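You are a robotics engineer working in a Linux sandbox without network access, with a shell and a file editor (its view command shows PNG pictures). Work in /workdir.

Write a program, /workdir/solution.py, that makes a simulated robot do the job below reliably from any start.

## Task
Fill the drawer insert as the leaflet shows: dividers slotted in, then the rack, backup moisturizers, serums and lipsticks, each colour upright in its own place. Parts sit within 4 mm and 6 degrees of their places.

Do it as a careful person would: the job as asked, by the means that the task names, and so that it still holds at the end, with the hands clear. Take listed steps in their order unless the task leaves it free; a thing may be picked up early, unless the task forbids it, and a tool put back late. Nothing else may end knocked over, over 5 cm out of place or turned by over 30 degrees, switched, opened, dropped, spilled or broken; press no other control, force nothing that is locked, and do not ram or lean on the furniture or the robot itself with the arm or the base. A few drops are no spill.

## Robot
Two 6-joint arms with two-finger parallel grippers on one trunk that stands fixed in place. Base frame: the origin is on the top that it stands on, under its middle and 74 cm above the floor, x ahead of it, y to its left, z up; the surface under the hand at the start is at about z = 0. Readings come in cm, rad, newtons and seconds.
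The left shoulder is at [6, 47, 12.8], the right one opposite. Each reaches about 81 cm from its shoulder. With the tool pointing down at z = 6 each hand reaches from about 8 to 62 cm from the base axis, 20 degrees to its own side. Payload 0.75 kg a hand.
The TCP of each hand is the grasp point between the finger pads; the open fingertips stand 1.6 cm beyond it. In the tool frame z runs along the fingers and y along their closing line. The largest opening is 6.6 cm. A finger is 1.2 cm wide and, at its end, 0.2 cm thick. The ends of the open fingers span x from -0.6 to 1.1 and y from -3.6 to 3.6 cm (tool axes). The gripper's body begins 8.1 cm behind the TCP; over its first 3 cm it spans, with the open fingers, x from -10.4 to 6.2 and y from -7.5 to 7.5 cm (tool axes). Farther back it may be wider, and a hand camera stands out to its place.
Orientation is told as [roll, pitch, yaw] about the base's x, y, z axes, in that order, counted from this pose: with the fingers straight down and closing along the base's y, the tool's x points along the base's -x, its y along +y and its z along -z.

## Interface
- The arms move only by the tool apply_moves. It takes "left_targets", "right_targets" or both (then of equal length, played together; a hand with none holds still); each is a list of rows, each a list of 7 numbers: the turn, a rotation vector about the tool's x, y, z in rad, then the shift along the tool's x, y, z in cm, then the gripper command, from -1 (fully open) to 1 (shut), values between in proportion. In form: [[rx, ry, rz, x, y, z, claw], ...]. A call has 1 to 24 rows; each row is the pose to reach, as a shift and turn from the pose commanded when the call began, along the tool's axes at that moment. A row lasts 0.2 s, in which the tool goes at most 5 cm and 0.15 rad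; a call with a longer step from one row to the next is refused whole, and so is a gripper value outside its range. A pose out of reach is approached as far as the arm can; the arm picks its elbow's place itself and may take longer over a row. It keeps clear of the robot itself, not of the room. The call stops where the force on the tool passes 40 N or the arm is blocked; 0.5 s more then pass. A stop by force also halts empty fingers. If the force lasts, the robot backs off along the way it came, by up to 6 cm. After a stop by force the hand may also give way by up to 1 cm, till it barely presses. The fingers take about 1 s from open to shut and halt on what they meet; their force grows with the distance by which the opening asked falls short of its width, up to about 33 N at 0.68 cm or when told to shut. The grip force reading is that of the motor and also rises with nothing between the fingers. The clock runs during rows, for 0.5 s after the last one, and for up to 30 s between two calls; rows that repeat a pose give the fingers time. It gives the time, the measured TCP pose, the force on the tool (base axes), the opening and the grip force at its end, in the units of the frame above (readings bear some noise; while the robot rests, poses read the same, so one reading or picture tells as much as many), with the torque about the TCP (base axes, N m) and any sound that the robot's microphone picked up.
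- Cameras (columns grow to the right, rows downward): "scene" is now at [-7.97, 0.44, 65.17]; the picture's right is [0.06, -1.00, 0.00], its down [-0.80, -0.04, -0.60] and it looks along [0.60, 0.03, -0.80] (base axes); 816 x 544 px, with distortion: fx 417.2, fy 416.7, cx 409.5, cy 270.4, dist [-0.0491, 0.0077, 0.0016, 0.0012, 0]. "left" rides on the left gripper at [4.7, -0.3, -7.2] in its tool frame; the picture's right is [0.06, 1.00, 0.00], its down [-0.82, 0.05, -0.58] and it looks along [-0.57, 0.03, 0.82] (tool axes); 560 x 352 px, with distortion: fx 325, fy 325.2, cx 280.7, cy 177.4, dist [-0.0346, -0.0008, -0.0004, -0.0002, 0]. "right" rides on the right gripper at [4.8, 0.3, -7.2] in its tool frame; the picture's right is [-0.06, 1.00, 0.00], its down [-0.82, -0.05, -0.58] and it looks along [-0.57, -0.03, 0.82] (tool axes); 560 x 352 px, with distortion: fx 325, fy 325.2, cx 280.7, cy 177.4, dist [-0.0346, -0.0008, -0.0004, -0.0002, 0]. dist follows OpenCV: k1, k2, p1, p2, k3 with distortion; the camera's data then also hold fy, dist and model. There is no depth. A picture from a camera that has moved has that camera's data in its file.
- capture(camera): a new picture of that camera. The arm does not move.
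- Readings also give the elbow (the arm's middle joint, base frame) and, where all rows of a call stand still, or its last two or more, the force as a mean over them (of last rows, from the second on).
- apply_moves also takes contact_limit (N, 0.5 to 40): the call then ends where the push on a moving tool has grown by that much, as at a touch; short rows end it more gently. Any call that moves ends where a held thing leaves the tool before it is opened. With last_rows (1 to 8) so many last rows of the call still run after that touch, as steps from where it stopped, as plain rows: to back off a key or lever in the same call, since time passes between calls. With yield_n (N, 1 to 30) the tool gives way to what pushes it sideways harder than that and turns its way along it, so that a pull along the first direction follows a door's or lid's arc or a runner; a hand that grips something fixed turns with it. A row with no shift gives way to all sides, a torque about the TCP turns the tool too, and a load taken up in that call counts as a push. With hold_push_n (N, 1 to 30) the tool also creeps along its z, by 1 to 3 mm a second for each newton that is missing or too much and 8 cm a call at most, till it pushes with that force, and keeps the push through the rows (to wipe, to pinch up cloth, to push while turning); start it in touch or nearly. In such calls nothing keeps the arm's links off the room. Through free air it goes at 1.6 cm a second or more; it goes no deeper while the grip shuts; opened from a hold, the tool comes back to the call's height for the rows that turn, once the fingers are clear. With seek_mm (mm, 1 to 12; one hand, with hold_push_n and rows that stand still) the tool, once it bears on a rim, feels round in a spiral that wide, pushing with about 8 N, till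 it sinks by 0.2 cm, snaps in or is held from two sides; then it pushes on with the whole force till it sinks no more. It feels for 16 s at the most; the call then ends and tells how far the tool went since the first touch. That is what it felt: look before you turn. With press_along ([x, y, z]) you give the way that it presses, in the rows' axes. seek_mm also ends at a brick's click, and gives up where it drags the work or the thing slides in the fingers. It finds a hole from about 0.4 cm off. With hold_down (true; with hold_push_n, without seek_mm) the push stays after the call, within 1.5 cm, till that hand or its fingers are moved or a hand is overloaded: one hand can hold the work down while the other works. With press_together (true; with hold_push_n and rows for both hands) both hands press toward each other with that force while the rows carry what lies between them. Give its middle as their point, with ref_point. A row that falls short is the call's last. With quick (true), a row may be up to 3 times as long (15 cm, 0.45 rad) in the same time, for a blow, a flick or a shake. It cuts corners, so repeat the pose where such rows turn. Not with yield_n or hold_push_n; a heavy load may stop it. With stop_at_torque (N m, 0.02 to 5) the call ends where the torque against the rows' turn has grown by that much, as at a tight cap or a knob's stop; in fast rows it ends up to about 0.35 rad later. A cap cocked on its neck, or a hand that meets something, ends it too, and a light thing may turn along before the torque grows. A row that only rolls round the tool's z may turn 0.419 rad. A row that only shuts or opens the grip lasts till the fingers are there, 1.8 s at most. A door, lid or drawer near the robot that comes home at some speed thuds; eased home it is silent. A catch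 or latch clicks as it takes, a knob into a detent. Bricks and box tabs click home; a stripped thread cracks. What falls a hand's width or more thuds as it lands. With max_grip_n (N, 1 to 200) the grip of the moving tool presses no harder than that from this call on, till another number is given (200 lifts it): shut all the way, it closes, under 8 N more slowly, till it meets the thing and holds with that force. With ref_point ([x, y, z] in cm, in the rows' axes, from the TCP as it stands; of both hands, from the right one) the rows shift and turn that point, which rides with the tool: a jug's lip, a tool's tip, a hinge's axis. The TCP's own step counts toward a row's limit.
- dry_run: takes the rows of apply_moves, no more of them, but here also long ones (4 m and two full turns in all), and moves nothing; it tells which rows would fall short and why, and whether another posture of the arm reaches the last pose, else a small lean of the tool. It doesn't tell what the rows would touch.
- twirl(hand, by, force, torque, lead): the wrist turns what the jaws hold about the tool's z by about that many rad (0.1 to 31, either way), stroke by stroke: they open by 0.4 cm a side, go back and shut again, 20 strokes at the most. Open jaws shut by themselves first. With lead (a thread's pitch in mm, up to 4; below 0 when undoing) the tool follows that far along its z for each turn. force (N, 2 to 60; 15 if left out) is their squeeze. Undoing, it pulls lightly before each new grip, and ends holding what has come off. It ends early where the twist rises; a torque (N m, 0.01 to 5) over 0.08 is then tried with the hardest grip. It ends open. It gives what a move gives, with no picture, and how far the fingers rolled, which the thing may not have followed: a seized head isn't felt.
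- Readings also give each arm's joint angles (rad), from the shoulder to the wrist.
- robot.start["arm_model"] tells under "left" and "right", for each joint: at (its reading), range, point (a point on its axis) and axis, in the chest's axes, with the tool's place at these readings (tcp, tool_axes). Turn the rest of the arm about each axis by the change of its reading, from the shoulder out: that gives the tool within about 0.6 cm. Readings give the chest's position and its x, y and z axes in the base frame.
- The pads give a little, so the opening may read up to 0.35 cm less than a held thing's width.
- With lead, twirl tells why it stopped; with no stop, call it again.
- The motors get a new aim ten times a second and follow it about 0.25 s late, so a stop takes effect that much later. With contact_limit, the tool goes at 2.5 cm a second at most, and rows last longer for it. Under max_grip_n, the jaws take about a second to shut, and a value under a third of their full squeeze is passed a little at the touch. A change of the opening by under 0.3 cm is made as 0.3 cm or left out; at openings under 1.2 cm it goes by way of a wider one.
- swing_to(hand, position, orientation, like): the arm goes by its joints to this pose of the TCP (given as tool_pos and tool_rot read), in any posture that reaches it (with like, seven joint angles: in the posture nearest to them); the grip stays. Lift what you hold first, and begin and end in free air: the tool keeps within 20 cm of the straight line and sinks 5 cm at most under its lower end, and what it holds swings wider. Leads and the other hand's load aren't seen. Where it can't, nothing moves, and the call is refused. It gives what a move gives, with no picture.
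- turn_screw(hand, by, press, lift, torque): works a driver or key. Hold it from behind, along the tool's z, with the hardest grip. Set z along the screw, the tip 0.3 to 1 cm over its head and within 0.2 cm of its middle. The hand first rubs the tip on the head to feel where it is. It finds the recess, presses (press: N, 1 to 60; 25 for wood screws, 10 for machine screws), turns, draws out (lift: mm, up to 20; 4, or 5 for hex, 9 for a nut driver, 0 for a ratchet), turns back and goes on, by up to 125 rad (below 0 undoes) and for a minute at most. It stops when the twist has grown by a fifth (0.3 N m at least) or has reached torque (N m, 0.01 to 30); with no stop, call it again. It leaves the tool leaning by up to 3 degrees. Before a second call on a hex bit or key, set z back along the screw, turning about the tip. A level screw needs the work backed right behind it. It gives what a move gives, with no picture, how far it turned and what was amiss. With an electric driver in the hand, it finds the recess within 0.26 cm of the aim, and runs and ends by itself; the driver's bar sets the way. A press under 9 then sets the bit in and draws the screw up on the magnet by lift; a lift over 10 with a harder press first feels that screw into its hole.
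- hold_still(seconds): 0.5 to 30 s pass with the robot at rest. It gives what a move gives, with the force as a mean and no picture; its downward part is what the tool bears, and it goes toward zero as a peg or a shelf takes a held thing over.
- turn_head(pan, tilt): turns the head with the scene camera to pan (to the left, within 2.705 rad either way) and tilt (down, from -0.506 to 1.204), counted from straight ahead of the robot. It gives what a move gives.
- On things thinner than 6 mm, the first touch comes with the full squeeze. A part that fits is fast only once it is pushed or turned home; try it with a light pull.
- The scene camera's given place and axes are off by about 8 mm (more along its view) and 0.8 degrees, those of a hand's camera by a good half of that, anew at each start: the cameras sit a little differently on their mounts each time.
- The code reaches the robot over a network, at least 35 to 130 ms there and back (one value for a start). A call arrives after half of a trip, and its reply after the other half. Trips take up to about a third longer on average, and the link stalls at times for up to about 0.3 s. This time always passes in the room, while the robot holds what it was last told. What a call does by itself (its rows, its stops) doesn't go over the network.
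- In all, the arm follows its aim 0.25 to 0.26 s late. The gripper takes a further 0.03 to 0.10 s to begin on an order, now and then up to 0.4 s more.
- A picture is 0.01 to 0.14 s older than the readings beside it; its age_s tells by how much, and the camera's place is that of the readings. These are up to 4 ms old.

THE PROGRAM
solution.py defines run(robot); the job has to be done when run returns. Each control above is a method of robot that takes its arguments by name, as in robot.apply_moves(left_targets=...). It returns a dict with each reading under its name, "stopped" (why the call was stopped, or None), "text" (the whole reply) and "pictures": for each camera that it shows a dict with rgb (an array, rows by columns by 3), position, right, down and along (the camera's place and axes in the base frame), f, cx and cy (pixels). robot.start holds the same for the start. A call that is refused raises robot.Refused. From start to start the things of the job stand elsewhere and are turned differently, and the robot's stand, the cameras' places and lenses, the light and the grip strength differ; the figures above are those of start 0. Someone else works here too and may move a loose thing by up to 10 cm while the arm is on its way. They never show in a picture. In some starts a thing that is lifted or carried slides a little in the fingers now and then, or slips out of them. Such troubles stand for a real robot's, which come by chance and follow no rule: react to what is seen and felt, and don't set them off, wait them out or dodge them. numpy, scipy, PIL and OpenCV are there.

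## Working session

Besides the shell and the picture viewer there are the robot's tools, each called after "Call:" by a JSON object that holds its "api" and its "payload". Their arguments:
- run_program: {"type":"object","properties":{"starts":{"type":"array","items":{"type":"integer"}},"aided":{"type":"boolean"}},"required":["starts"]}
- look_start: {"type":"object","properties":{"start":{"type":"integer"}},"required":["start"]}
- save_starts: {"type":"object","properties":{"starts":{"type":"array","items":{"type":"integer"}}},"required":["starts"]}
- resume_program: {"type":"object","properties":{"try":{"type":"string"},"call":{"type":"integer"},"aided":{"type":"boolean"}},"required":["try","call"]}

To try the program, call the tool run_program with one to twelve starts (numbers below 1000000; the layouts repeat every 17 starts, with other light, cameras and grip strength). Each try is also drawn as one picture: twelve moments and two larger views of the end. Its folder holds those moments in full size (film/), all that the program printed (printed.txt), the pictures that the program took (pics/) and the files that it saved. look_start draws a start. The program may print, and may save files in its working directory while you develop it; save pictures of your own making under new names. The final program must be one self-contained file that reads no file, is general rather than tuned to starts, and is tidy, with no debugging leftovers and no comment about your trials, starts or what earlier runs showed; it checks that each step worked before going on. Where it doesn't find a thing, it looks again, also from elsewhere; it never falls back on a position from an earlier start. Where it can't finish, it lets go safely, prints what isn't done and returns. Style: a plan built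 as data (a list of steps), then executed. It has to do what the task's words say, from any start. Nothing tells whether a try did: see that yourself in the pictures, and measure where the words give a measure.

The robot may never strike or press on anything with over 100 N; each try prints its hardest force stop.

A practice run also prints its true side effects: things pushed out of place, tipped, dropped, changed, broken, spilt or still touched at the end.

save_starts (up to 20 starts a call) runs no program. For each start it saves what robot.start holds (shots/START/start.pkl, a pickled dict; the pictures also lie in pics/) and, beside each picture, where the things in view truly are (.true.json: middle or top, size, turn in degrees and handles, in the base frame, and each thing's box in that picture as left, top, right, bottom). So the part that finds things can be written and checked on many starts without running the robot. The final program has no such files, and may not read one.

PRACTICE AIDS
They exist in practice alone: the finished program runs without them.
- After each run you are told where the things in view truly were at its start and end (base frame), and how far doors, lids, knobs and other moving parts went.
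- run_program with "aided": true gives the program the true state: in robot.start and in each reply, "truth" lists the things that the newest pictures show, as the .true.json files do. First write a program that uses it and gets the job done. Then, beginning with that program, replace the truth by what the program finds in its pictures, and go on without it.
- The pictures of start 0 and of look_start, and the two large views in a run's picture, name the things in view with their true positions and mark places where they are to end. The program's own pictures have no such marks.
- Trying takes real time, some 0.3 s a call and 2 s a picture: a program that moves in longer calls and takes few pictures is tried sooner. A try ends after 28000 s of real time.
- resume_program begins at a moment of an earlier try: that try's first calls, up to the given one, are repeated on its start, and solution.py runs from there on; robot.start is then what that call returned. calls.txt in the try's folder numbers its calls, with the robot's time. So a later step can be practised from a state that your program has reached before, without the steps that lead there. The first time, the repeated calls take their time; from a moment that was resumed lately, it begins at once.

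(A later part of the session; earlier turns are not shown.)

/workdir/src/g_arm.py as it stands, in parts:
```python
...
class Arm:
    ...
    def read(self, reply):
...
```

```bash
cd /workdir; cat src/d_vision.py src/e_finding.py
```

```text
# ----------------------------------------------------------------------------
# Pictures, and fitting the models' edges to them
# ----------------------------------------------------------------------------


def told_pose(picture):
    return squared(pose(picture['position'], np.array([picture[k] for k in ('right', 'down', 'along')], float).T))


class View:
    """A picture, the frame from which it was taken, and how the arms stood then."""

    def __init__(self, picture, frame, camera=None, postures=None):
        self.frame, self.camera, self.postures = frame, camera, postures
        self.rgb = np.asarray(picture['rgb'], np.float32)
        self.smooth = cv2.GaussianBlur(self.rgb, (0, 0), 0.6)
        self.size = np.array(self.rgb.shape[1::-1])
        self.focal = np.array([picture['f'], picture.get('fy', picture['f'])], float)
        self.centre = np.array([picture['cx'], picture['cy']], float)
        self.dist = np.array(picture.get('dist', np.zeros(5)), float)

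    @property
    def T(self):
        return self.frame.T

    def _bend(self, xy):
        k1, k2, p1, p2, k3 = self.dist
        x, y = xy[..., 0], xy[..., 1]
        r2 = np.minimum(x * x + y * y, 3.0)
        k = 1 + r2 * (k1 + r2 * (k2 + r2 * k3))
        return np.stack([x * k + 2 * p1 * x * y + p2 * (r2 + 2 * x * x),
                         y * k + p1 * (r2 + 2 * y * y) + 2 * p2 * x * y], -1)

    def project(self, points):
        """Pixels and depths of points of the base frame."""
        c = apply(inverse(self.T), points)
        z = c[..., 2]
        return self._bend(c[..., :2] / np.maximum(z, 0.3)[..., None]) * self.focal + self.centre, z

    def rays(self, pixels):
        want = (np.asarray(pixels, float) - self.centre) / self.focal
        xy = want.copy()
        for _ in range(6):
            xy += want - self._bend(xy)
        return unit(np.concatenate([xy, np.ones_like(xy[..., :1])], -1)) @ self.T[:3, :3].T

    def shows(self, pixels, depth, margin=3):
        return (depth > 1) & np.all((pixels > margin) & (pixels < self.size - 1 - margin), -1)

    def sample(self, pixels, image=None):
        image = self.smooth if image is None else image
        flat = np.asarray(pixels, np.float32).reshape(-1, 2)
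        count = len(flat)
        flat = np.concatenate([flat, np.zeros((512 - count % 512, 2), np.float32)]).reshape(-1, 512, 2)
        out = cv2.remap(image, flat, None, cv2.INTER_LINEAR, borderMode=cv2.BORDER_REPLICATE)
        return out.reshape((-1,) + image.shape[2:])[:count].reshape(np.shape(pixels)[:-1] + image.shape[2:])


# Hollow edges, the holes' bevelled rims and edges in glare are less sharply placed than others.
SOFT_TRUST, GLARE = 0.5, 238


class Edges:
    """Points on the visible edges of a thing, each with the steps in the picture that may be it."""

    CHOICES = 4

    def __init__(self, view, thing, scene, step=5.0):
        self.view, self.thing = view, thing
        eye = view.T[:3, 3]
        points, tangents = thing.shape.outline(apply(inverse(thing.T), eye))
        pixels, depth = view.project(apply(thing.T, points))
        along = view.project(apply(thing.T, points + tangents))[0] - pixels
        length = np.linalg.norm(along, axis=1)
        keep = view.shows(pixels, depth) & (length > 0.25 * np.linalg.norm(tangents, axis=1) * view.focal[0] / np.maximum(depth, 1))
        keep &= np.diff(np.floor(np.cumsum(np.where(keep, np.minimum(length / step, 1), 0))), prepend=0) > 0
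        index = np.flatnonzero(keep)
        pixels, across = pixels[index], unit(along[index]) @ [[0, 1.0], [-1.0, 0]]
        to_point = apply(thing.T, points[index]) - eye
        reach = np.linalg.norm(to_point, axis=1)
        rays = np.concatenate([unit(to_point), view.rays(pixels - 1.3 * across), view.rays(pixels + 1.3 * across)])
        t, material, normal, _ = (np.split(x, 3) for x in cast(scene, eye, rays))
        differs = (material[1] != material[2]) | (np.sum(normal[1] * normal[2], 1) < 0.7)
        drop = np.minimum(t[1], 500) - np.minimum(t[2], 500)
        drop = np.sign(drop) * (np.abs(drop) > 1.0 + 0.02 * reach)
        keep = (t[0] > reach - 0.06) & (differs | (drop != 0))
        tone = [TONES[material[k]] + np.outer(SIDE_SHADE * (np.maximum(normal[k][:, 2], 0) - 1), [1, 0, 0]) for k in (1, 2)]
        self.index, self.across = index[keep], across[keep]
        self.points = points[self.index]
        self.sides = np.stack([material[1], material[2]], 1)[keep]
        self.change = (tone[1] - tone[0] + np.outer(drop * DROP_SHADE, [1, 0, 0]))[keep]
        self.leeway = (TONE_SPREADS[material[1]] ** 2 + TONE_SPREADS[material[2]] ** 2)[keep]
        self.trust = np.where((t[1] + t[2] < 2 * reach)[keep] | np.any(self.sides == MATERIAL['hole'], 1), SOFT_TRUST, 1.0)
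        self.leeway[:, 0] += 0.03 * (np.sum((normal[1] - normal[2]) ** 2, 1) + np.abs(drop))[keep]

    def __len__(self):
        return len(self.points)

    def search(self, reach):
        """Finds the steps within reach pixels and how much each looks like the expected one."""
        view = self.view
        pixels = view.project(apply(self.thing.T, self.points))[0]
        s = np.arange(-reach - 3, reach + 3.1, 0.5)
        line = pixels[:, None] + s[:, None] * self.across[:, None]
        along = (self.across @ [[0, 1.0], [-1.0, 0]])[:, None]
        profile = sum(view.sample(line + k * along) for k in (-2, -1, 0, 1, 2)) / 5
        slope = np.linalg.norm(profile[:, 7:-5] - profile[:, 5:-7], axis=2)
        self.trust[profile[:, np.abs(s) <= 3].mean(2).max(1) > GLARE] = SOFT_TRUST
        tone = tones(profile)
        change = tone[:, 12:] - tone[:, :-12]
        change[..., 0] = tone[:, 10:-2, 0] - tone[:, 2:-10, 0]
        leeway = self.leeway[:, None] + (0.25 * self.change[:, None]) ** 2
        miss = np.sum((change - self.change[:, None]) ** 2 / leeway, 2)
        strength = np.sum((change / TONE_NOISE) ** 2, 2)
        rival = cv2.dilate(slope, np.ones((1, 13), np.uint8))
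        crisp = slope - 0.5 * cv2.blur(slope, (13, 1))
        crisp = np.maximum(crisp, 0) ** 2
        weight = (1 + miss / 6) ** -3 * strength / (strength + 9) * crisp / (crisp + 6 + (0.2 * rival) ** 2)
        before, at, after = slope[:, :-2], slope[:, 1:-1], slope[:, 2:]
        peak = (at > before) & (at >= after) & view.shows(line[:, 7:-7], 9.0, 1)
        weight = np.where(peak, weight[:, 1:-1], 0)
        place = s[7:-7] + 0.25 * np.clip((before - after) / np.minimum(before - 2 * at + after, -1e-6), -1, 1)
        best = np.argsort(-weight, 1)[:, :self.CHOICES + reach // 8]
        self.weight = np.take_along_axis(weight, best, 1)
        self.found = np.take_along_axis(place, best, 1) + np.sum(pixels * self.across, 1)[:, None]

    def misses(self):
        """The distances from the points to the steps found."""
        pixels = self.view.project(apply(self.thing.T, self.points))[0]
        return (self.found - np.sum(pixels * self.across, 1)[:, None]) * self.trust[:, None]

    def slopes(self):
        """How far the points move across their edges with a nudge of the thing, and of the camera."""
        T = self.thing.T
        world = apply(T, self.points)
        pixels = self.view.project(world + np.r_[np.zeros((1, 3)), np.eye(3) * 0.01][:, None])[0]
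        level = np.sum(pixels * self.across, 2)
        grad = (level[1:] - level[0]).T / 0.01 * self.trust[:, None]
        return np.c_[grad, np.cross(world - T[:3, 3], grad)], -np.c_[grad, np.cross(world - self.view.T[:3, 3], grad)]

    def support(self, width=1.0):
        """For each point, how well the picture bears it out (0 to 1)."""
        near = np.exp(-0.5 * (self.misses() / width) ** 2)
        return np.max(np.minimum(self.weight * 4, 1) * near, 1)


EDGE_NOISE = 0.9
OUTLIER = 0.02
# Points of one thing err together, so all of them tell no more than this many independent ones.
POINTS_WORTH = 120


class Steps:
    """The steps found near all edge points, as a linear problem in unknowns of unit variance."""

    def __init__(self, miss, weight, worth, J, mean):
        self.miss, self.weight, self.worth, self.J, self.mean = miss, weight, worth, J, mean

    def settle(self, x, width):
        """Robust least squares in which each point leans on the steps near it."""
        for w in np.r_[np.geomspace(width, 0.8, 7), 0.7, 0.7]:
            r = self.miss - (self.J @ x)[:, None]
            p = self.weight * np.exp(-0.5 * (r / w) ** 2)
            p *= self.worth[:, None] / (p.sum(1, keepdims=True) + OUTLIER)
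            noise = max(w, EDGE_NOISE) ** 2
            H = (self.J * p.sum(1)[:, None]).T @ self.J / noise + np.eye(len(x))
            x = x + np.linalg.solve(H, self.J.T @ np.sum(p * r, 1) / noise + self.mean - x)
        return x, H

    def merits(self, tries, width, skip=1):
        r = self.miss[::skip, :, None] - (self.J[::skip] @ tries.T)[:, None]
        p = np.sum(self.weight[::skip, :, None] * np.exp(-0.5 * (r / width) ** 2), 1)
        return 0.5 * skip * self.worth[::skip] @ np.log1p(p / OUTLIER) - 0.5 * np.sum((tries - self.mean) ** 2, 1)

    def solve(self, doubt, share, random):
        """The best of many starts, for points that may be off by doubt pixels."""
        size = len(self.mean)
        starts, width = [np.zeros(size)], float(np.clip(doubt, 1.2, 3.0))
        if doubt <= 1.2:
            return self.settle(starts[0], width)
        tries = random.normal(size=(int(min(1500, 60 * doubt)), size)) * share
        width = max(1.5, 0.3 * doubt)
        order = np.argsort(-self.merits(tries, width, max(1, len(self.J) // 300)))
        starts += list(tries[order[:int(min(12, 3 + doubt))]])
        results = []
        for _ in range(3):
            results += [self.settle(x, width) for x in starts]
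            x, H = results[int(np.argmax(self.merits(np.array([r[0] for r in results]), 0.8)))]
            results, width = [(x, H)], min(width, 2.0)
            loose = np.eye(size) + (H - np.eye(size)) * min(0.1, 0.6 / self.worth.sum())
            starts = x + random.normal(size=(8, size)) @ np.linalg.cholesky(np.linalg.inv(loose)).T
        return x, H


class Fit:
    """Corrects the beliefs so that the edges of things lie on the edges in pictures.

    pairs lists (view, thing) to match; scene(view) gives the placed shapes that may hide them.
    With a seed, the fit begins at a pose drawn from the beliefs and not at the likeliest one."""

    def __init__(self, beliefs, pairs, scene, rounds=3, seed=0, step=5.0):
        frames = list(dict.fromkeys(f for view, thing in pairs for f in (view.frame, thing)))
        used = np.flatnonzero(np.any([f.jacobian() for f in frames], (0, 1)))
        values, vectors = np.linalg.eigh(beliefs.cov[np.ix_(used, used)])
        values, vectors = values[values > 1e-11], vectors[:, values > 1e-11]
        to_states = beliefs.cov[:, used] @ vectors / np.sqrt(values)
        random = np.random.default_rng(seed)
        self.moved, H = random.normal(size=len(values)) * (seed > 0), np.eye(len(values))
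        beliefs.correct(to_states @ self.moved)
        for turn in range(rounds):
            shapes = {view: scene(view) for view in dict(pairs)}
            self.nudges = {f: f.jacobian() @ to_states for f in frames}
            self.edges = [e for e in (Edges(view, thing, shapes[view], step) for view, thing in pairs) if len(e)]
            if not self.edges:
                break
            doubts = [np.sqrt(np.percentile(np.sum(self._slopes(e) ** 2, 1), 80)) * 0.3 ** turn for e in self.edges]
            for e, doubt in zip(self.edges, doubts):
                e.search(int(np.clip(3 * doubt + 3, 4, 70)))
            x, H = self.steps().solve(max(doubts), 0.4 ** turn, random)
            self.moved += x
            beliefs.correct(to_states @ x)
        beliefs.cov -= to_states @ (np.eye(len(H)) - np.linalg.inv(H)) @ to_states.T

    def _slopes(self, edges):
        by_thing, by_camera = edges.slopes()
        return by_thing @ self.nudges[edges.thing] + by_camera @ self.nudges[edges.view.frame]

    def steps(self):
        most = max(e.weight.shape[1] for e in self.edges)

        def stack(rows):
            return np.concatenate([np.pad(r, ((0, 0), (0, most - r.shape[1]))) for r in rows])

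        worth = np.concatenate([np.full(len(e), POINTS_WORTH / (POINTS_WORTH + len(e))) for e in self.edges])
        return Steps(stack(e.misses() for e in self.edges), stack(e.weight for e in self.edges), worth,
                     np.concatenate([self._slopes(e) for e in self.edges]), -self.moved)

    def support(self, thing=None, view=None):
        """How well the pictures bear out the edges (0 to 1), and how many points were looked at."""
        each = [e.support() for e in self.edges if thing in (None, e.thing) and view in (None, e.view)]
        each = np.concatenate(each + [np.zeros(0)])
        return each.sum() / max(len(each), 1), len(each)


# ----------------------------------------------------------------------------
# Finding things by their colours and shapes
# ----------------------------------------------------------------------------

GROUNDS = (MATERIAL['table'], MATERIAL['mat'])
DEEPEST_SHADE = 0.8


class Evidence:
    """How much more the pixels of a view look like a material than like what is known to be there."""

    STEP, MOST = 2, 2.5

    def __init__(self, view, scene):
        self.view, self.eye = view, view.T[:3, 3]
        tone = tones(view.smooth[::self.STEP, ::self.STEP])
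        self.grid = tone.shape[:2]
        self.rays = view.rays(np.indices(self.grid)[::-1].reshape(2, -1).T * self.STEP)
        self.depth, self.material, _, _ = cast(scene, self.eye, self.rays)
        self.glaring = view.smooth[::self.STEP, ::self.STEP, :2].min(2).ravel() > GLARE
        self.tone = self._relit(tone.reshape(-1, 3))
        self.likeness = self._likeness(self.tone)
        self.best, self._gains = self.likeness.max(0), {}
        self.grounds = GROUNDS if MATERIAL['mat'] in self.material else GROUNDS[:1]
        self._explain()

    def _relit(self, tone):
        """Takes out the colour cast, the uneven light and the shadows, as the table and the mat show them."""
        ground = np.isin(self.material, GROUNDS + (MATERIAL['wood'],))
        miss = tone - TONES[self.material]
        some = miss[ground][::max(1, ground.sum() // 400)] if ground.any() else miss[:1]
        crowd = np.exp(-0.5 * np.sum(((some[:, None] - some) / [0.4, 0.04, 0.03]) ** 2, 2))
        light = np.average(some, 0, crowd[np.argmax(crowd.sum(1))])
        miss -= light
        bare = ground * np.exp(-0.5 * np.sum((miss / TONE_SPREADS[self.material])[:, 1:] ** 2, 1))
        level = np.zeros(len(tone))
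        for size, brighter, darker in ((31, 0.3, 0.45), (9, 0.12, 0.3)):
            rest = miss[:, 0] - level
            weight = bare * np.exp(-0.5 * (rest / np.where(rest > 0, brighter, darker)) ** 2)
            total, count = (cv2.blur(cv2.blur(np.float32(x).reshape(self.grid), (size, size)), (size, size)).ravel()
                            for x in (weight * rest, weight))
            level += total / (count + 0.05)
        return np.float32(tone - light - np.outer(level, [1, 0, 0]))

    @staticmethod
    def _likeness(tone):
        """The log density of each pixel's tones for each material."""
        shade = np.outer(~np.isin(np.arange(len(TONES)), GROUNDS), [0.4 * SIDE_SHADE, 0, 0])
        centre, scale = TONES - shade, np.hypot(TONE_SPREADS, shade)
        terms = np.float32(np.c_[np.ones_like(centre), -2 * centre, centre ** 2] / np.tile(scale, 3) ** 2)
        miss = terms @ np.c_[tone ** 2, tone, np.ones_like(tone)].T
        density = (1 + miss / 12) ** -7.5 / np.float32(np.prod(scale, 1))[:, None]
        return np.log(density + 0.3 * density[MATERIAL['unknown']] + 0.3)

    def _explain(self):
        self.known = np.full(len(self.rays), -np.inf, np.float32)
        for material in np.unique(self.material):
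            size = 9 if material in (MATERIAL['robot'], MATERIAL['unknown']) else 3
            near = cv2.dilate(np.uint8(self.material == material).reshape(self.grid), np.ones((size, size))).ravel() > 0
            like = self.likeness[list(self.grounds) if material in GROUNDS else [material]].max(0)
            if material not in GROUNDS:
                like = np.where((like > self.best - self.MOST) | (material == MATERIAL['unknown']), self.best, like)
            np.maximum(self.known, like, out=self.known, where=near)
        np.copyto(self.known, self.best, where=self.glaring & (self.material == MATERIAL['table']))
        self._gains = {}

    def add(self, placed):
        depth, material, _, _ = cast([placed], self.eye, self.rays)
        closer = depth < self.depth
        self.depth[closer], self.material[closer] = depth[closer], material[closer]
        self._explain()

    def gain(self, material):
        """Little is lost where it may be in the shade or bear a white label; nothing is gained where another fits better."""
        if material not in self._gains:
            like, miss = self.likeness[material], self.tone - TONES[material]
            shade = np.clip(-miss[:, 0], 0, DEEPEST_SHADE)
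            miss += np.outer(shade, [1, 0.4 * TONES[material, 1], 0.4 * TONES[material, 2]])
            least = np.clip(0.5 * (3 - np.sum((miss / TONE_SPREADS[material]) ** 2, 1)), -self.MOST, -0.1)
            least[self.likeness[MATERIAL['rubber']] > self.best - 1.0] = -0.1
            self._gains[material] = np.float32(np.clip(like - self.known, least, np.maximum(like - self.best + self.MOST, 0)))
        return self._gains[material]

    def _gain_at(self, materials, at):
        gain = np.zeros(at.shape, np.float32)
        for material in np.unique(materials):
            gain[..., materials == material] = self.gain(material)[at[..., materials == material]]
        return gain

    def rough(self, points, materials):
        """The mean gain at the points of each of many guesses."""
        pixels, depth = self.view.project(points)
        column, row = np.moveaxis(np.clip(np.rint(pixels / self.STEP), 0, np.array(self.grid[::-1]) - 1).astype(int), -1, 0)
        at = row * self.grid[1] + column
        seen = self.view.shows(pixels, depth, 0) & (np.linalg.norm(points - self.eye, axis=-1) < self.depth[at] + 1.0)
        return np.mean(self._gain_at(materials, at) * seen, 1)

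    def exact(self, placed):
        """The gain over the part of a shape that is in sight, and that part's area (cm2)."""
        depth, material, _, _ = cast([placed], self.eye, self.rays)
        at = np.flatnonzero(depth < self.depth + 0.3)
        area = (depth[at] * self.STEP / self.view.focal[0]) ** 2 * (self.rays[at] @ self.view.T[:3, 2]) ** 3
        return np.array([area @ self._gain_at(material[at], at), area.sum()])

    def dismiss(self, material, placed):
        """Takes away what speaks for a material around a shape that was not borne out."""
        covered = np.uint8(cast([placed], self.eye, self.rays)[0] < self.depth + 1.0).reshape(self.grid)
        gain = self.gain(material)
        np.minimum(gain, 0.0, out=gain, where=cv2.dilate(covered, np.ones((7, 7))).ravel() > 0)


class Search:
    """The poses at which a shape at rest explains the most. Guesses are rows of x, y and yaw."""

    def __init__(self, shape, kind, evidences, ground, random):
        self.shape, self.kind, self.evidences, self.ground, self.random = shape, kind, evidences, ground, random
        self.points, self.materials = shape.filling(int(np.clip(50 * shape.radius, 300, 2000)), random)
        self.main = np.bincount(self.materials).argmax()
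        self.dismiss([])

    def dismiss(self, poses):
        """Searches anew, leaving out what these poses explain."""
        for evidence, T in product(self.evidences, poses):
            evidence.dismiss(self.main, Placed(self.shape, T))
        self.poses = sorted((T for stance in self.kind.stances for T in self._best(stance)), key=lambda T: -self.score(T)[0])

    def score(self, T):
        return sum(e.exact(Placed(self.shape, T)) for e in self.evidences)

    def _spread(self, stance, guesses, points):
        """Where points of the shape lie for each guess."""
        local = (points - self.shape.middle) @ stance.R.T
        c, s = np.cos(guesses[:, 2:]), np.sin(guesses[:, 2:])
        level = self.ground(guesses[:, :2])[:, None] + stance.lift + (stance.R @ self.shape.middle)[2]
        return np.stack([guesses[:, :1] + c * local[..., 0] - s * local[..., 1],
                         guesses[:, 1:2] + s * local[..., 0] + c * local[..., 1], level + local[..., 2]], -1)

    def _seeds(self, stance, evidence, count):
        """Guesses that put some point of the shape on a pixel of its main colour; small patches get their share."""
        gain = np.maximum(cv2.blur(evidence.gain(self.main).reshape(evidence.grid), (3, 2)), 0)
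        weight = (gain ** 2 / (cv2.blur(gain, (21, 21)) + 0.3)).ravel() * np.isin(evidence.material, GROUNDS + (MATERIAL['wood'],)) + 1e-9
        rays = evidence.rays[self.random.choice(len(weight), count, p=weight / weight.sum())]
        points = self.random.choice(self.points[self.materials == self.main], count)[:, None]
        guesses = np.c_[np.zeros((count, 2)), self.random.uniform(-np.pi, np.pi, count)]
        for _ in range(2):
            at = self._spread(stance, guesses, points)[:, 0]
            reach = (at[:, 2:] - evidence.eye[2]) / np.minimum(rays[:, 2:], -0.05)
            guesses[:, :2] += (evidence.eye + reach * rays - at)[:, :2]
        return guesses

    def _rough(self, stance, guesses, count):
        points = self._spread(stance, guesses, self.points[:count])
        inside = np.all((points[..., :2] > WORK_AREA[0]) & (points[..., :2] < WORK_AREA[1]), (1, 2))
        return np.where(inside, sum(e.rough(points, self.materials[:count]) for e in self.evidences), -np.inf)

    def _distinct(self, stance, guesses, merits, count, apart):
        chosen, turns = [], self.kind.turns if stance is UPRIGHT else 1
        for _ in range(count):
            best = int(np.argmax(merits))
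            if chosen and merits[best] == -np.inf:
                break
            chosen.append(guesses[best])
            gap = guesses - guesses[best]
            merits = np.where((np.hypot(gap[:, 0], gap[:, 1]) < apart) & (np.abs(wrap(gap[:, 2] * turns)) < 0.6), -np.inf, merits)
        return np.array(chosen)

    def _improved(self, stance, guesses, share, count):
        """Tries random steps along the shape's own axes, and keeps the best for each guess."""
        extent = np.abs(stance.R @ (self.shape.high - self.shape.low))[:2]
        steps = self.random.normal(size=(len(guesses), 24, 3)) * share * np.r_[extent + 3, (extent.min() + 3) / self.shape.radius]
        steps *= np.eye(4, 3, dtype=bool)[np.arange(24) % 4] | (np.arange(24)[:, None] % 4 == 3)
        steps *= 0.15 ** self.random.random((len(guesses), 24, 1))
        steps[:, 0] = 0
        c, s = np.cos(guesses[:, 2:]), np.sin(guesses[:, 2:])
        along, across, turn = np.moveaxis(steps, -1, 0)
        tries = guesses[:, None] + np.stack([c * along - s * across, s * along + c * across, turn], -1)
        merits = self._rough(stance, tries.reshape(-1, 3), count).reshape(len(guesses), -1)
        return tries[np.arange(len(guesses)), merits.argmax(1)], merits.max(1)

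    def _polished(self, T):
        """Moves a pose step by step to where its true outline explains the most."""
        merit = self.score(T)[0]
        for _ in range(4):
            around = [shifted(T, (x, y, 0.0)) for x, y in product((-0.5, 0.0, 0.5), repeat=2) if x or y]
            merits = [self.score(other)[0] for other in around]
            if max(merits) <= merit:
                break
            T, merit = around[int(np.argmax(merits))], max(merits)
        return T

    def twins(self, T):
        """Poses that are easily taken for this one: turned end for end, or moved on by one hole."""
        if MATERIAL['hole'] in self.materials:
            return [T @ pose((s * HOLE_PITCH, 0, 0)) for s in (1, -1)]
        if T[2, 2] < 0.5:
            pivot = pose(apply(T, (0, 0, self.points[self.materials == self.main, 2].max() / 2)))
            return [pivot @ pose(R=rot_z(np.pi)) @ inverse(pivot) @ T]
        return [T @ pose(R=rot_z(np.pi))] if self.kind.turns == 1 else []

    def _best(self, stance):
        few, apart = len(self.points) // 5, min(0.5 * self.shape.radius, 2.5)
        guesses = np.concatenate([self._seeds(stance, e, 2400 // len(self.evidences)) for e in self.evidences])
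        merits = self._rough(stance, guesses, few)
        for kept, count, shares in ((16, few, (0.5, 0.5, 0.4, 0.3, 0.2)), (4, len(self.points), (0.3, 0.3, 0.2, 0.2, 0.1, 0.1))):
            guesses = self._distinct(stance, guesses, merits, kept, apart)
            for share in shares:
                guesses, merits = self._improved(stance, guesses, share, count)
        guesses = self._distinct(stance, guesses, merits, 3, 0.6 * apart)
        origins = self._spread(stance, guesses, np.zeros((1, 3)))[:, 0]
        poses = [pose(p, rot_z(yaw) @ stance.R) for p, yaw in zip(origins, guesses[:, 2])]
        return poses if self.kind.turns else [self._polished(T) for T in poses]
```

```bash
cd /workdir; cat dev/debug.py dev/x_all.py dev/rerun.py dev/r.py dev/t40.py dev/n.sh dev/left.py dev/gaps.py dev/build.py; sed -n 1,88p dev/lib.py; ls runs | tail -20; ls runs/019_start83 | head -40; df -h /workdir
```

```text
import pickle as _pickle, time as _time
_LOG=[None];_REC=[None];_RESUME=[]
def note(*a):
    if _LOG[0] is None: _LOG[0]=open('notes.txt','w')
    with np.printoptions(precision=3,suppress=True,linewidth=250):
        print(f'[{_REC[0].n}]',*[round(float(x),3) if isinstance(x,float) else x for x in a if not(isinstance(x,str) and '_tool_pos' in x)],file=_LOG[0],flush=True)
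_TRUE_NAMES={'insert':'drawer insert','jar':'backup moisturizer','serum':'face serum','rack':'lipstick rack'}
def true_of(thing):
    c=[t for t in _REC[0].truth if t['name']==_TRUE_NAMES.get(thing.kind,thing.kind)]
    t=min(c,key=lambda t:norm(t['centre']-thing.middle),default=None)
    return t if t and norm(t['centre']-thing.middle)<2.5 else None
def report(world,label,thing,base=None,seat=None):
    out=[]
    if base is not None:
        d=offset(inverse(base.T)@thing.T,seat);out+=['off seat',d[:3].round(2),np.degrees(d[3:]).round(1),'sd',np.sqrt(np.diag(world.beliefs.doubt(thing,base)))[:3].round(2)]
    t,i=true_of(thing),true_of(world.insert)
    if t and i:
        out+=['belief-truth',(thing.middle-world.insert.middle-np.array(t['centre'])+i['centre']).round(2),'true',t['centre'],t['yaw'],t['tilt'],'insert',i['centre'],i['yaw']]
    note('REPORT',label,thing.name,*out)
def snapshot(world):
    F=world.beliefs.frames;ix=lambda f:None if f is None else F.index(f)
    return dict(cov=world.beliefs.cov.copy(),frames=[(ix(f.parent),f.local) for f in F],shots=[ix(f) for f in world.shots],
        things={n:{k:v for k,v in vars(t).items() if k not in('beliefs','parent','shape','local','slot','placed')} for n,t in world.things.items()},
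        arms={s:(a.q,a.sag,a.aim,a.claw,a.gap,ix(a.load),None) for s,a in world.arms.items()},room=world.room,unexplored=world.unexplored,random=_pickle.dumps(world.random))
def revive(world,s):
    F=world.beliefs.frames;fr=lambda i:None if i is None else F[i]
    world.beliefs.cov=s['cov'].copy()
    for f,(p,l) in zip(F,s['frames']): f.parent,f.local=fr(p),l
    world.shots=[F[i] for i in s['shots']]
    for n,v in s['things'].items(): vars(world.things[n]).update(v,placed=None)
    for k,a in world.arms.items(): a.joints.q,a.sag,a.aim,a.claw,a.gap,l,_=s['arms'][k];a.load=fr(l)
    world.room,world.unexplored,world.random=s['room'],s['unexplored'],_pickle.loads(s['random'])
def checkpoint(world,label):
    note('CHECKPOINT',label,'cpu',_time.process_time())
    if _REC[0].f: _pickle.dump(snapshot(world),open(f'ck_{_REC[0].n}.pkl','wb'))
class Recorder:
    def __init__(s,robot):
        s.r=robot;s.Refused=robot.Refused;s.start=robot.start;s.f=open('replies.pkl','wb');s.n=0;s.truth=[]
        if not _RESUME: s.keep('start',{},robot.start)
        else:
            for c in _RESUME[1]: _pickle.dump(c,s.f)
            s.n=len(_RESUME[1])-1;s.start=dict(_RESUME[1][0][2])
            s.start['pictures']={c:dict(p,rgb=np.zeros((544,816,3) if c=='scene' else (352,560,3),np.uint8)) for c,p in s.start['pictures'].items()}
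    def keep(s,name,kw,reply):
        r=dict(reply);r['pictures']={c:{k:v for k,v in p.items() if k!='rgb'} for c,p in (reply.get('pictures') or {}).items()}
        if r.get('truth') and 'scene' in r['pictures']: s.truth=r['truth']['things'] if isinstance(r['truth'],dict) else r['truth']
        _pickle.dump((name,kw,r),s.f);s.f.flush()
    def __getattr__(s,name):
        def call(**kw):
            s.n+=1
            try: reply=getattr(s.r,name)(**kw)
            except s.Refused as e:
                s.keep(name,kw,dict(refused=str(e)));raise
            s.keep(name,kw,reply);return reply
        return call
_run=run
def run(robot):
    _REC[0]=Recorder(robot)
    _run(_REC[0])
_survey=survey
def survey(world):
    if _RESUME: revive(world,_RESUME[0])
    else: _survey(world);print('missing',[t.name for t in world.things.values() if not t.found])
_carry_out=carry_out
def carry_out(world,plan):
    for step in plan: is_done(world,step)
    _carry_out(world,plan)
"""rerun(run, n) -> world as at checkpoint n, with a robot that replays the try from there"""
exec(open('/workdir/dev/lib.py').read())
run=None;exec(open('/workdir/dev/debug.py').read())
QUIET=[False]
def note(*a):
    if not QUIET[0] and a[0] not in('move','PIC'):
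        print(f'[{_REC[0].n}]',*[round(float(x),3) if isinstance(x,float) else x for x in a if not(isinstance(x,str) and '_tool_pos' in x)])
class End(BaseException): pass
class Player:
    class Refused(Exception): pass
    def __init__(s,run,n,until=10**6): s.t=Try(run);s.n=n;s.start=s.t.reply(0);s.f=None;s.truth=[];s.until=until
    def __getattr__(s,name):
        def call(**kw):
            s.n+=1
            if s.n>=len(s.t.calls) or s.n>s.until: raise End('end')
            nm,k,_=s.t.calls[s.n]
            if nm!=name or k.get('camera')!=kw.get('camera') or set(k)!=set(kw): raise End(f'call {s.n} was {nm} {list(k)}, now {name} {list(kw)}')
            r=s.t.reply(s.n)
            if r.get('truth') and 'scene' in r['pictures']: s.truth=r['truth']['things'] if isinstance(r['truth'],dict) else r['truth']
            return r
        return call
def rerun(run,n=0,until=10**6):
    _REC[0]=p=Player(run,n,until);W=World(p)
    if n: revive(W,pickle.load(open(f'/workdir/runs/{run}/ck_{n}.pkl','rb')))
    return W
"""r.py RUN N [experiment]: builds a solution.py that goes on from checkpoint N of that try"""
import sys,subprocess,base64,pickle,zlib
run,n=sys.argv[1],int(sys.argv[2])
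subprocess.run(['python3','/workdir/dev/build.py',sys.argv[3] if len(sys.argv)>3 else '/workdir/dev/x_all.py'])
blob=base64.b64encode(zlib.compress(open(f'/workdir/runs/{run}/ck_{n}.pkl','rb').read())).decode()
calls=[]
with open(f'/workdir/runs/{run}/replies.pkl','rb') as f:
    while len(calls)<=n: calls.append(pickle.load(f))
open('/workdir/solution.py','a').write(f'''
import base64 as _b,zlib as _z
_RESUME[:]=[_pickle.loads(_z.decompress(_b.b64decode({blob!r}))),_pickle.loads(_z.decompress(_b.b64decode({base64.b64encode(zlib.compress(pickle.dumps(calls))).decode()!r})))]
''')
exec(open('/workdir/dev/rerun.py').read())
W=rerun('016_start66',686)
Arm.can_follow=lambda *a:True
th=W.things['teal serum']
t=time.time();m=Planner(W,th).first_move(in_insert(W,SERUM_ROW,CELLS[3]));print(m.cost,time.time()-t,len(grasps(th)))
#!/bin/bash
# n.sh RUN FROM TO [grep -v pattern]
awk -v a=$2 -v b=$3 '{n=substr($1,2)+0} n>=a&&n<=b' /workdir/runs/$1/notes.txt | grep -v -E "\] (PIC|move|ATTEMPT${4:+|$4})" | sed 's/long divider /LD/g; s/short divider /SD/g;s/  */ /g; s/\[ /[/g; s/ \]/]/g; s/REPORT //; s/belief-truth/b-t/; s/ sd \[[^]]*\]//; s/off seat/off/; s/\([^0-9]\)0\./\1./g' | cut -c1-200
"""left.py RUNS..: where the parts were left, by belief and corrected by the truth"""
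import sys,re,glob,numpy as np,collections
np.set_printoptions(precision=2,suppress=True,linewidth=170)
num=lambda s:np.array([float(x) for x in re.findall(r'-?\d+\.\d*',s)])
S=collections.defaultdict(list)
for d in sorted(x for a in sys.argv[1:] for x in glob.glob(f'/workdir/runs/{a}')):
    last={};prev=None
    for l in open(d+'/notes.txt'):
        m=re.search(r'REPORT (left|down|above) (.*?) off seat \[(.*?)\] \[(.*?)\]',l)
        if m:
            bt=re.search(r'belief-truth \[(.*?)\]',l)
            if m[1]=='left': last[m[2]]=(num(m[3]),num(bt[1]) if bt else np.full(3,np.nan),prev['down'],prev['above'])
            else: prev={**(prev or {}),m[1]:num(m[3])}
    for n,v in last.items(): S[re.sub(r' \d|^\w+ (?=jar|serum|lipstick)','',n)].append(np.r_[v])
for k,v in S.items():
    v=np.array(v);print(k,len(v),'left',v[:,:3].mean(0),'sd',v[:,:3].std(0),'max xy %.2f'%np.hypot(*v[:,:2].T).max(),'| b-t',np.nanmean(v[:,3:6],0),np.nanstd(v[:,3:6],0),'| down',v[:,6:9].mean(0),v[:,6:9].std(0),'| above sd',v[:,9:11].std(0))
"""gaps.py RUNS: moves at which the opening of a holding hand changed"""
import sys,re,glob
for d in sorted(x for a in sys.argv[1:] for x in glob.glob(f'/workdir/runs/{a}')):
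    held={};last=None;out=[];lifts=0
    for l in open(d+'/notes.txt'):
        m=re.match(r'\[(\d+)\] move (\w+) (\d+) \[.*?\] \[.*?\] ([\d.]+) \[(.*?)\] (.{0,20})',l)
        if m:
            last=m[2]
            if last in held:
                n,g,k=held[last];gap=float(m[4]);held[last]=(n,g,k+1)
                if m[3]=='2' and gap>g+.4: del held[last]
                elif abs(gap-g)>.045 or 'stopped' in m[6]:
                    out.append(f'{m[1]} {n} #{k}/{m[3]} {g}->{gap} {"LOST" if "stopped" in m[6] else ""}');held[last]=(n,gap,k+1)
                    if 'stopped' in m[6]: del held[last]
        m=re.search(r'GRIPPED (.*?) ([\d.]+) \[',l)
        if m: held[last]=(m[1],float(m[2]),0);lifts+=1
    print(d[14:],lifts,'; '.join(out))
"""build.py [final | experiment.py]"""
import glob,sys,ast
s=''.join(open(f).read().rstrip('\n')+'\n\n\n' for f in sorted(glob.glob('/workdir/src/*.py'))).rstrip('\n')+'\n'
if sys.argv[1:]==['final']: s=''.join(l for l in s.splitlines(True) if not l.rstrip().endswith('#DBG'))
else: s+=''.join('\n'+open(f).read() for f in sys.argv[1:])+'\n'+open('/workdir/dev/debug.py').read()
ast.parse(s);open('/workdir/solution.py','w').write(s);print(len(s.splitlines()),'lines')
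import glob,os,pickle,sys,time,json
sys.path.insert(0,'/workdir/dev')
for _f in sorted(glob.glob('/workdir/src/*.py')): exec(compile(open(_f).read(),_f,'exec'))
np.set_printoptions(precision=3,suppress=True,linewidth=170)
def draw(view,edges,scale=2,flip=None,crop=None,gamma=1):
    im=np.ascontiguousarray((255*(np.clip(view.rgb[...,::-1],0,255)/255)**gamma).astype(np.uint8))
    im=cv2.resize(im,None,fx=scale,fy=scale,interpolation=cv2.INTER_CUBIC)
    for e in edges:
        if e.view is not view: continue
        px=view.project(apply(e.thing.T,e.points))[0]; s=e.support() if hasattr(e,'weight') else np.ones(len(px))
        for p,k in zip(px,s):
            cv2.circle(im,tuple(int(v) for v in np.round(((p+.5)*scale-.5)*16)),10 if scale<3 else 18,(0,255,0) if k>.4 else (0,0,255),-1,cv2.LINE_AA,4)
    if crop is not None: im=im[int(crop[1]*scale):int(crop[3]*scale),int(crop[0]*scale):int(crop[2]*scale)]
    if view.size[0]<600 if flip is None else flip: im=im[::-1,::-1]
    return np.ascontiguousarray(im)
def render(view,scene,scale=1,alpha=.5,flip=None,gamma=1):
    """picture with the outlines of the rendered models"""
    W,H=(view.size*scale).astype(int);px=(np.stack(np.meshgrid(np.arange(W),np.arange(H)),-1).reshape(-1,2)+.5)/scale-.5
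    r=[cast(scene,view.T[:3,3],view.rays(c)) for c in np.array_split(px,max(1,len(px)//30000))]
    d,m,n,o=[np.concatenate(x) for x in zip(*r)];lab=(o*64+m).reshape(H,W);n=n.reshape(H,W,3)
    ed=np.zeros((H,W),bool)
    ed[1:]|=(lab[1:]!=lab[:-1])|(np.sum(n[1:]*n[:-1],2)<.6);ed[:,1:]|=(lab[:,1:]!=lab[:,:-1])|(np.sum(n[:,1:]*n[:,:-1],2)<.6)
    im=draw(view,[],scale,False,None,gamma)[:H,:W];im[ed]=im[ed]*(1-alpha)+np.array([0,255,0])*alpha
    if view.size[0]<600 if flip is None else flip: im=im[::-1,::-1]
    return np.ascontiguousarray(im)
def tile(ims,cols,out):
    ims=list(ims);H=max(i.shape[0] for i in ims);W=max(i.shape[1] for i in ims)
    ims=[np.pad(i,((0,H-i.shape[0]),(0,W-i.shape[1]),(0,0))) for i in ims]
    while len(ims)%cols: ims.append(ims[0]*0)
    cv2.imwrite(out,np.vstack([np.hstack(ims[i:i+cols]) for i in range(0,len(ims),cols)]))
def bundle(P,sig,build,items,iters=8,widths=(3,2.5,2,1.5,1.2,1,.8,.8),step=4):
    """Fits shape parameters. build(P)->{key:Shape}; items: (beliefs, [(view,thing)], scene()); things carry .key"""
    P0=dict(P);keys=[k for k in P if sig.get(k,.3)>0];n=len(keys)
    Ls=[]
    for B,_,_ in items:
        w,V=np.linalg.eigh(B.cov);Ls.append([V[:,w>1e-10]*np.sqrt(w[w>1e-10]),np.zeros((w>1e-10).sum())])
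    for it in range(iters):
        w=widths[min(it,len(widths)-1)]
        S=build(P); D=[build({**P,k:P[k]+1e-5}) for k in keys]
        A=np.diag([1/sig.get(k,.3)**2 for k in keys]);b=A@np.array([P0[k]-P[k] for k in keys]);back=[];sup=[]
        for (B,pairs,scene),Lu in zip(items,Ls):
            L,u=Lu;H=np.eye(len(u));g=-u.copy();C=np.zeros((len(u),n))
            for f in B.frames:
                if getattr(f,'key',None) in S: f.shape=S[f.key]
            for v,th in pairs:
                e=Edges(v,th,scene(v),step)
                if len(e)<5: continue
                e.search(int(3*w+2)); miss=e.misses();Jt,Jc=e.slopes(); J=(Jt@th.jacobian()+Jc@v.frame.jacobian())@L
                Jp=np.zeros((len(e),n))
                if getattr(th,'key',None) in S:
                  eye=apply(inverse(th.T),v.T[:3,3]);base=th.shape.outline(eye)[0]
                  for k,Sk in enumerate(D):
                    o=Sk[th.key].outline(eye)[0]
                    if len(o)==len(base): Jp[:,k]=np.sum(((o-base)[e.index]/1e-5)@th.T[:3,:3].T*Jt[:,:3],1)
                  sup.append(e.support().mean())
                Jp[np.abs(Jp)>1e3]=0
                p=e.weight*np.exp(-.5*(miss/w)**2);p/=p.sum(1,keepdims=True)+OUTLIER
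                W=p.sum(1)[:,None];r=(p*miss).sum(1)
                H+=(J*W).T@J;g+=J.T@r;C+=(J*W).T@Jp;A+=(Jp*W).T@Jp;b+=Jp.T@r
            Hi=np.linalg.inv(H);A-=C.T@Hi@C;b-=C.T@Hi@g;back.append((B,Lu,Hi,g,C))
        d=np.linalg.solve(A,b)*1.2
        for k,x in zip(keys,d): P[k]+=x
        for B,Lu,Hi,g,C in back: du=Hi@(g-C@d);Lu[1]+=du;B.correct(Lu[0]@du)
    S=build(P)
    for B,_,_ in items:
        for f in B.frames:
            if getattr(f,'key',None) in S: f.shape=S[f.key]
    print('support',round(np.mean(sup),3),{k:round(float(P[k]),3) for k in keys})
    return P
def note(*a): pass
class Try:
    """the recorded calls of a try; reply(n) has its pictures loaded"""
    def __init__(s,run):
        s.dir=glob.glob(f'/workdir/runs/{run}/')[0];s.calls=[]
        with open(s.dir+'replies.pkl','rb') as f:
            try:
                while 1: s.calls.append(pickle.load(f))
            except (EOFError,pickle.UnpicklingError): pass
        files=sorted(glob.glob(s.dir+'pics/*.png'),key=lambda f:int(os.path.basename(f).split('_')[0]));s.files={}
        for c in('left','right','scene'):
            mine=[f for f in files if f.endswith(c+'.png')];want=[n for n,k in enumerate(s.calls) if c in k[2].get('pictures',{})]
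            s.files.update({(n,c):f for n,f in zip(want,mine)})
    def reply(s,n):
        r=dict(s.calls[n][2])
        r['pictures']={c:dict(p,rgb=cv2.imread(s.files[n,c])[...,::-1].copy()) for c,p in r.get('pictures',{}).items()}
        return r
    def pics(s):
        return [(int(w[0][1:-1]),w[2],w[3]) for w in map(str.split,open(s.dir+'notes.txt')) if w[1]=='PIC']
016_start52
016_start59
016_start61
016_start62
016_start66
017_start51
017_start66
018_start66
019_start53
019_start54
019_start55
019_start56
019_start57
019_start58
019_start60
019_start63
019_start64
019_start65
019_start67
019_start83
calls.txt
ck_157.pkl
ck_364.pkl
ck_365.pkl
ck_366.pkl
ck_54.pkl
ck_90.pkl
ck_98.pkl
film.png
notes.txt
printed.txt
replies.pkl
solution.py
Filesystem      Size  Used Avail Use% Mounted on
/dev/vda        252G  2.4G   79G   3% /
```

```bash
cd /workdir; python3 - <<'E'
s=open('dev/lib.py').read()
s=s.replace("rgb=cv2.imread(s.files[n,c])[...,::-1].copy())","rgb=cv2.imread(s.files[n,c])[...,::-1].copy() if (n,c) in s.files else np.zeros((544,816,3) if c=='scene' else (352,560,3),np.uint8))")
open('dev/lib.py','w').write(s)
E
cat runs/019_start83/printed.txt | head; bash dev/n.sh 019_start83 150 420 'WATCH|SETTLE|POST|DRY' | head -120
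```

```text
missing []
short divider: the short divider 2 does not go in
short divider: there is no place to set the short divider 2 down
short divider: there is no place to set the short divider 2 down
short divider: there is no place to set the short divider 2 down
short divider: there is no place to set the short divider 2 down
short divider: there is no place to set the short divider 2 down
short divider: there is no place to set the short divider 2 down
short divider: there is no place to set the short divider 2 down
short divider: there is no place to set the short divider 2 down
[151] down LD1 off [.05 -.01 .01] [-.1 -.3 .]
[157] left LD1 off [.04 -.01 .04] [-.1 -.1 -.]
[157] CHECKPOINT SDcpu 81.901
[186] MOVE SD1 11.913 ('right', array([-2.284, . , 2.631]), array([21.413, -9.975, .848]))
[215] MOVE SD2 10.905 ('right', array([1.721, . , 2.443]), array([21.413, -9.975, .848]))
[249] MOVE SD3 11.464 ('right', array([1.602, . , 2.314]), array([21.413, -9.975, .848]))
[254] hover SD2
[259] hover SD2
[261] REACHED [-.053 -.089 -.149 -.001 -.006 .003]
[262] GRIPPED SD2 .32 [-.063 -.119 -.219 -.001 -.005 -.001]
[271] above SD2 off [.68 -.02 2.33] [1. -4.1 .4]
[278] above SD2 off [-.09 -.02 1.64] [-.2 . .2]
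[280] DOWN [.05 .075 .079 . -.006 -.002] [-4. -8.2 2.5]
[283] down SD2 off [-.07 .09 .35] [.2 -.2 -.2]
[284] DOWN [.035 .128 .335 .005 -.005 -.006] [-.3 2.8 9.2]
[287] down SD2 off [-.06 .09 .51] [1.1 -3.8 -.4]
[288] DOWN [.106 .264 .673 .005 -.006 .003] [2.8 9.3 4.]
[291] down SD2 off [-.22 .09 .49] [.3 -3.4 .3]
[291] AGAIN
[295] down SD2 off [-.15 -.02 2.02] [-.5 2.4 .5]
[299] above SD2 off [.03 .02 1.48] [. -. -.]
[301] DOWN [.106 .022 .142 .001 -.004 .003] [-.6 -1.8 8.4]
[304] down SD2 off [.03 .08 .61] [.9 -3.4 -.1]
[304] AGAIN
[308] down SD2 off [-.15 .04 2.27] [.2 -.5 .2]
[313] above SD2 off [-.04 -.09 1.59] [.2 -.6 .2]
[315] DOWN [.146 .28 .406 .018 -.01 -.006] [. 1.3 13.9]
[318] down SD2 off [-.23 .1 .47] [.5 -3. -.9]
[318] AGAIN
[322] down SD2 off [-.06 .14 2.06] [.2 -.7 .4]
[329] above SD2 off [.04 .16 1.37] [.2 -.7 .4]
[333] DOWN [.01 .121 .451 .01 -.004 -.001] [-1.5 -2. 14.7]
[336] down SD2 off [-.1 .11 .53] [.5 -3.9 -.]
[336] AGAIN
[340] down SD2 off [-.08 -.01 2.19] [.2 .5 -.]
[344] above SD2 off [.15 -.05 1.48] [.2 -.4 .2]
[345] DOWN [.115 .175 .446 .007 -.008 -.004] [-.3 . 14.9]
[348] down SD2 off [-.02 .11 .55] [.9 -4. -.2]
[348] AGAIN
[352] down SD2 off [-.02 -.01 2.15] [.1 .6 -.2]
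[356] above SD2 off [-.14 -.01 1.51] [.5 -.5 .2]
[357] DOWN [.139 .28 .409 .007 -.006 -.006] [1.1 .4 16.]
[360] down SD2 off [-.38 .15 .51] [.8 -3.7 -.1]
[360] AGAIN
[364] down SD2 off [-.21 -.01 2.26] [.1 .3 -.4]
[364] TROUBLE the SD2 does not go in
[364] CHECKPOINT SDcpu 159.422
[365] TROUBLE there is no place to set the SD2 down
[365] CHECKPOINT SDcpu 159.767
[366] TROUBLE there is no place to set the SD2 down
[366] CHECKPOINT SDcpu 160.102
[366] TROUBLE there is no place to set the SD2 down
[366] CHECKPOINT SDcpu 160.435
[366] TROUBLE there is no place to set the SD2 down
[366] CHECKPOINT SDcpu 160.771
[366] TROUBLE there is no place to set the SD2 down
[366] CHECKPOINT SDcpu 161.124
[366] TROUBLE there is no place to set the SD2 down
[366] CHECKPOINT SDcpu 161.478
[366] TROUBLE there is no place to set the SD2 down
[366] CHECKPOINT SDcpu 161.83
[366] TROUBLE there is no place to set the SD2 down
[366] CHECKPOINT SDcpu 162.173
[366] TROUBLE there is no place to set the SD2 down
[366] CHECKPOINT SDcpu 162.516
[366] TROUBLE there is no place to set the SD2 down
[366] CHECKPOINT SDcpu 162.855
[366] TROUBLE there is no place to set the SD2 down
[366] CHECKPOINT end cpu 163.195
```

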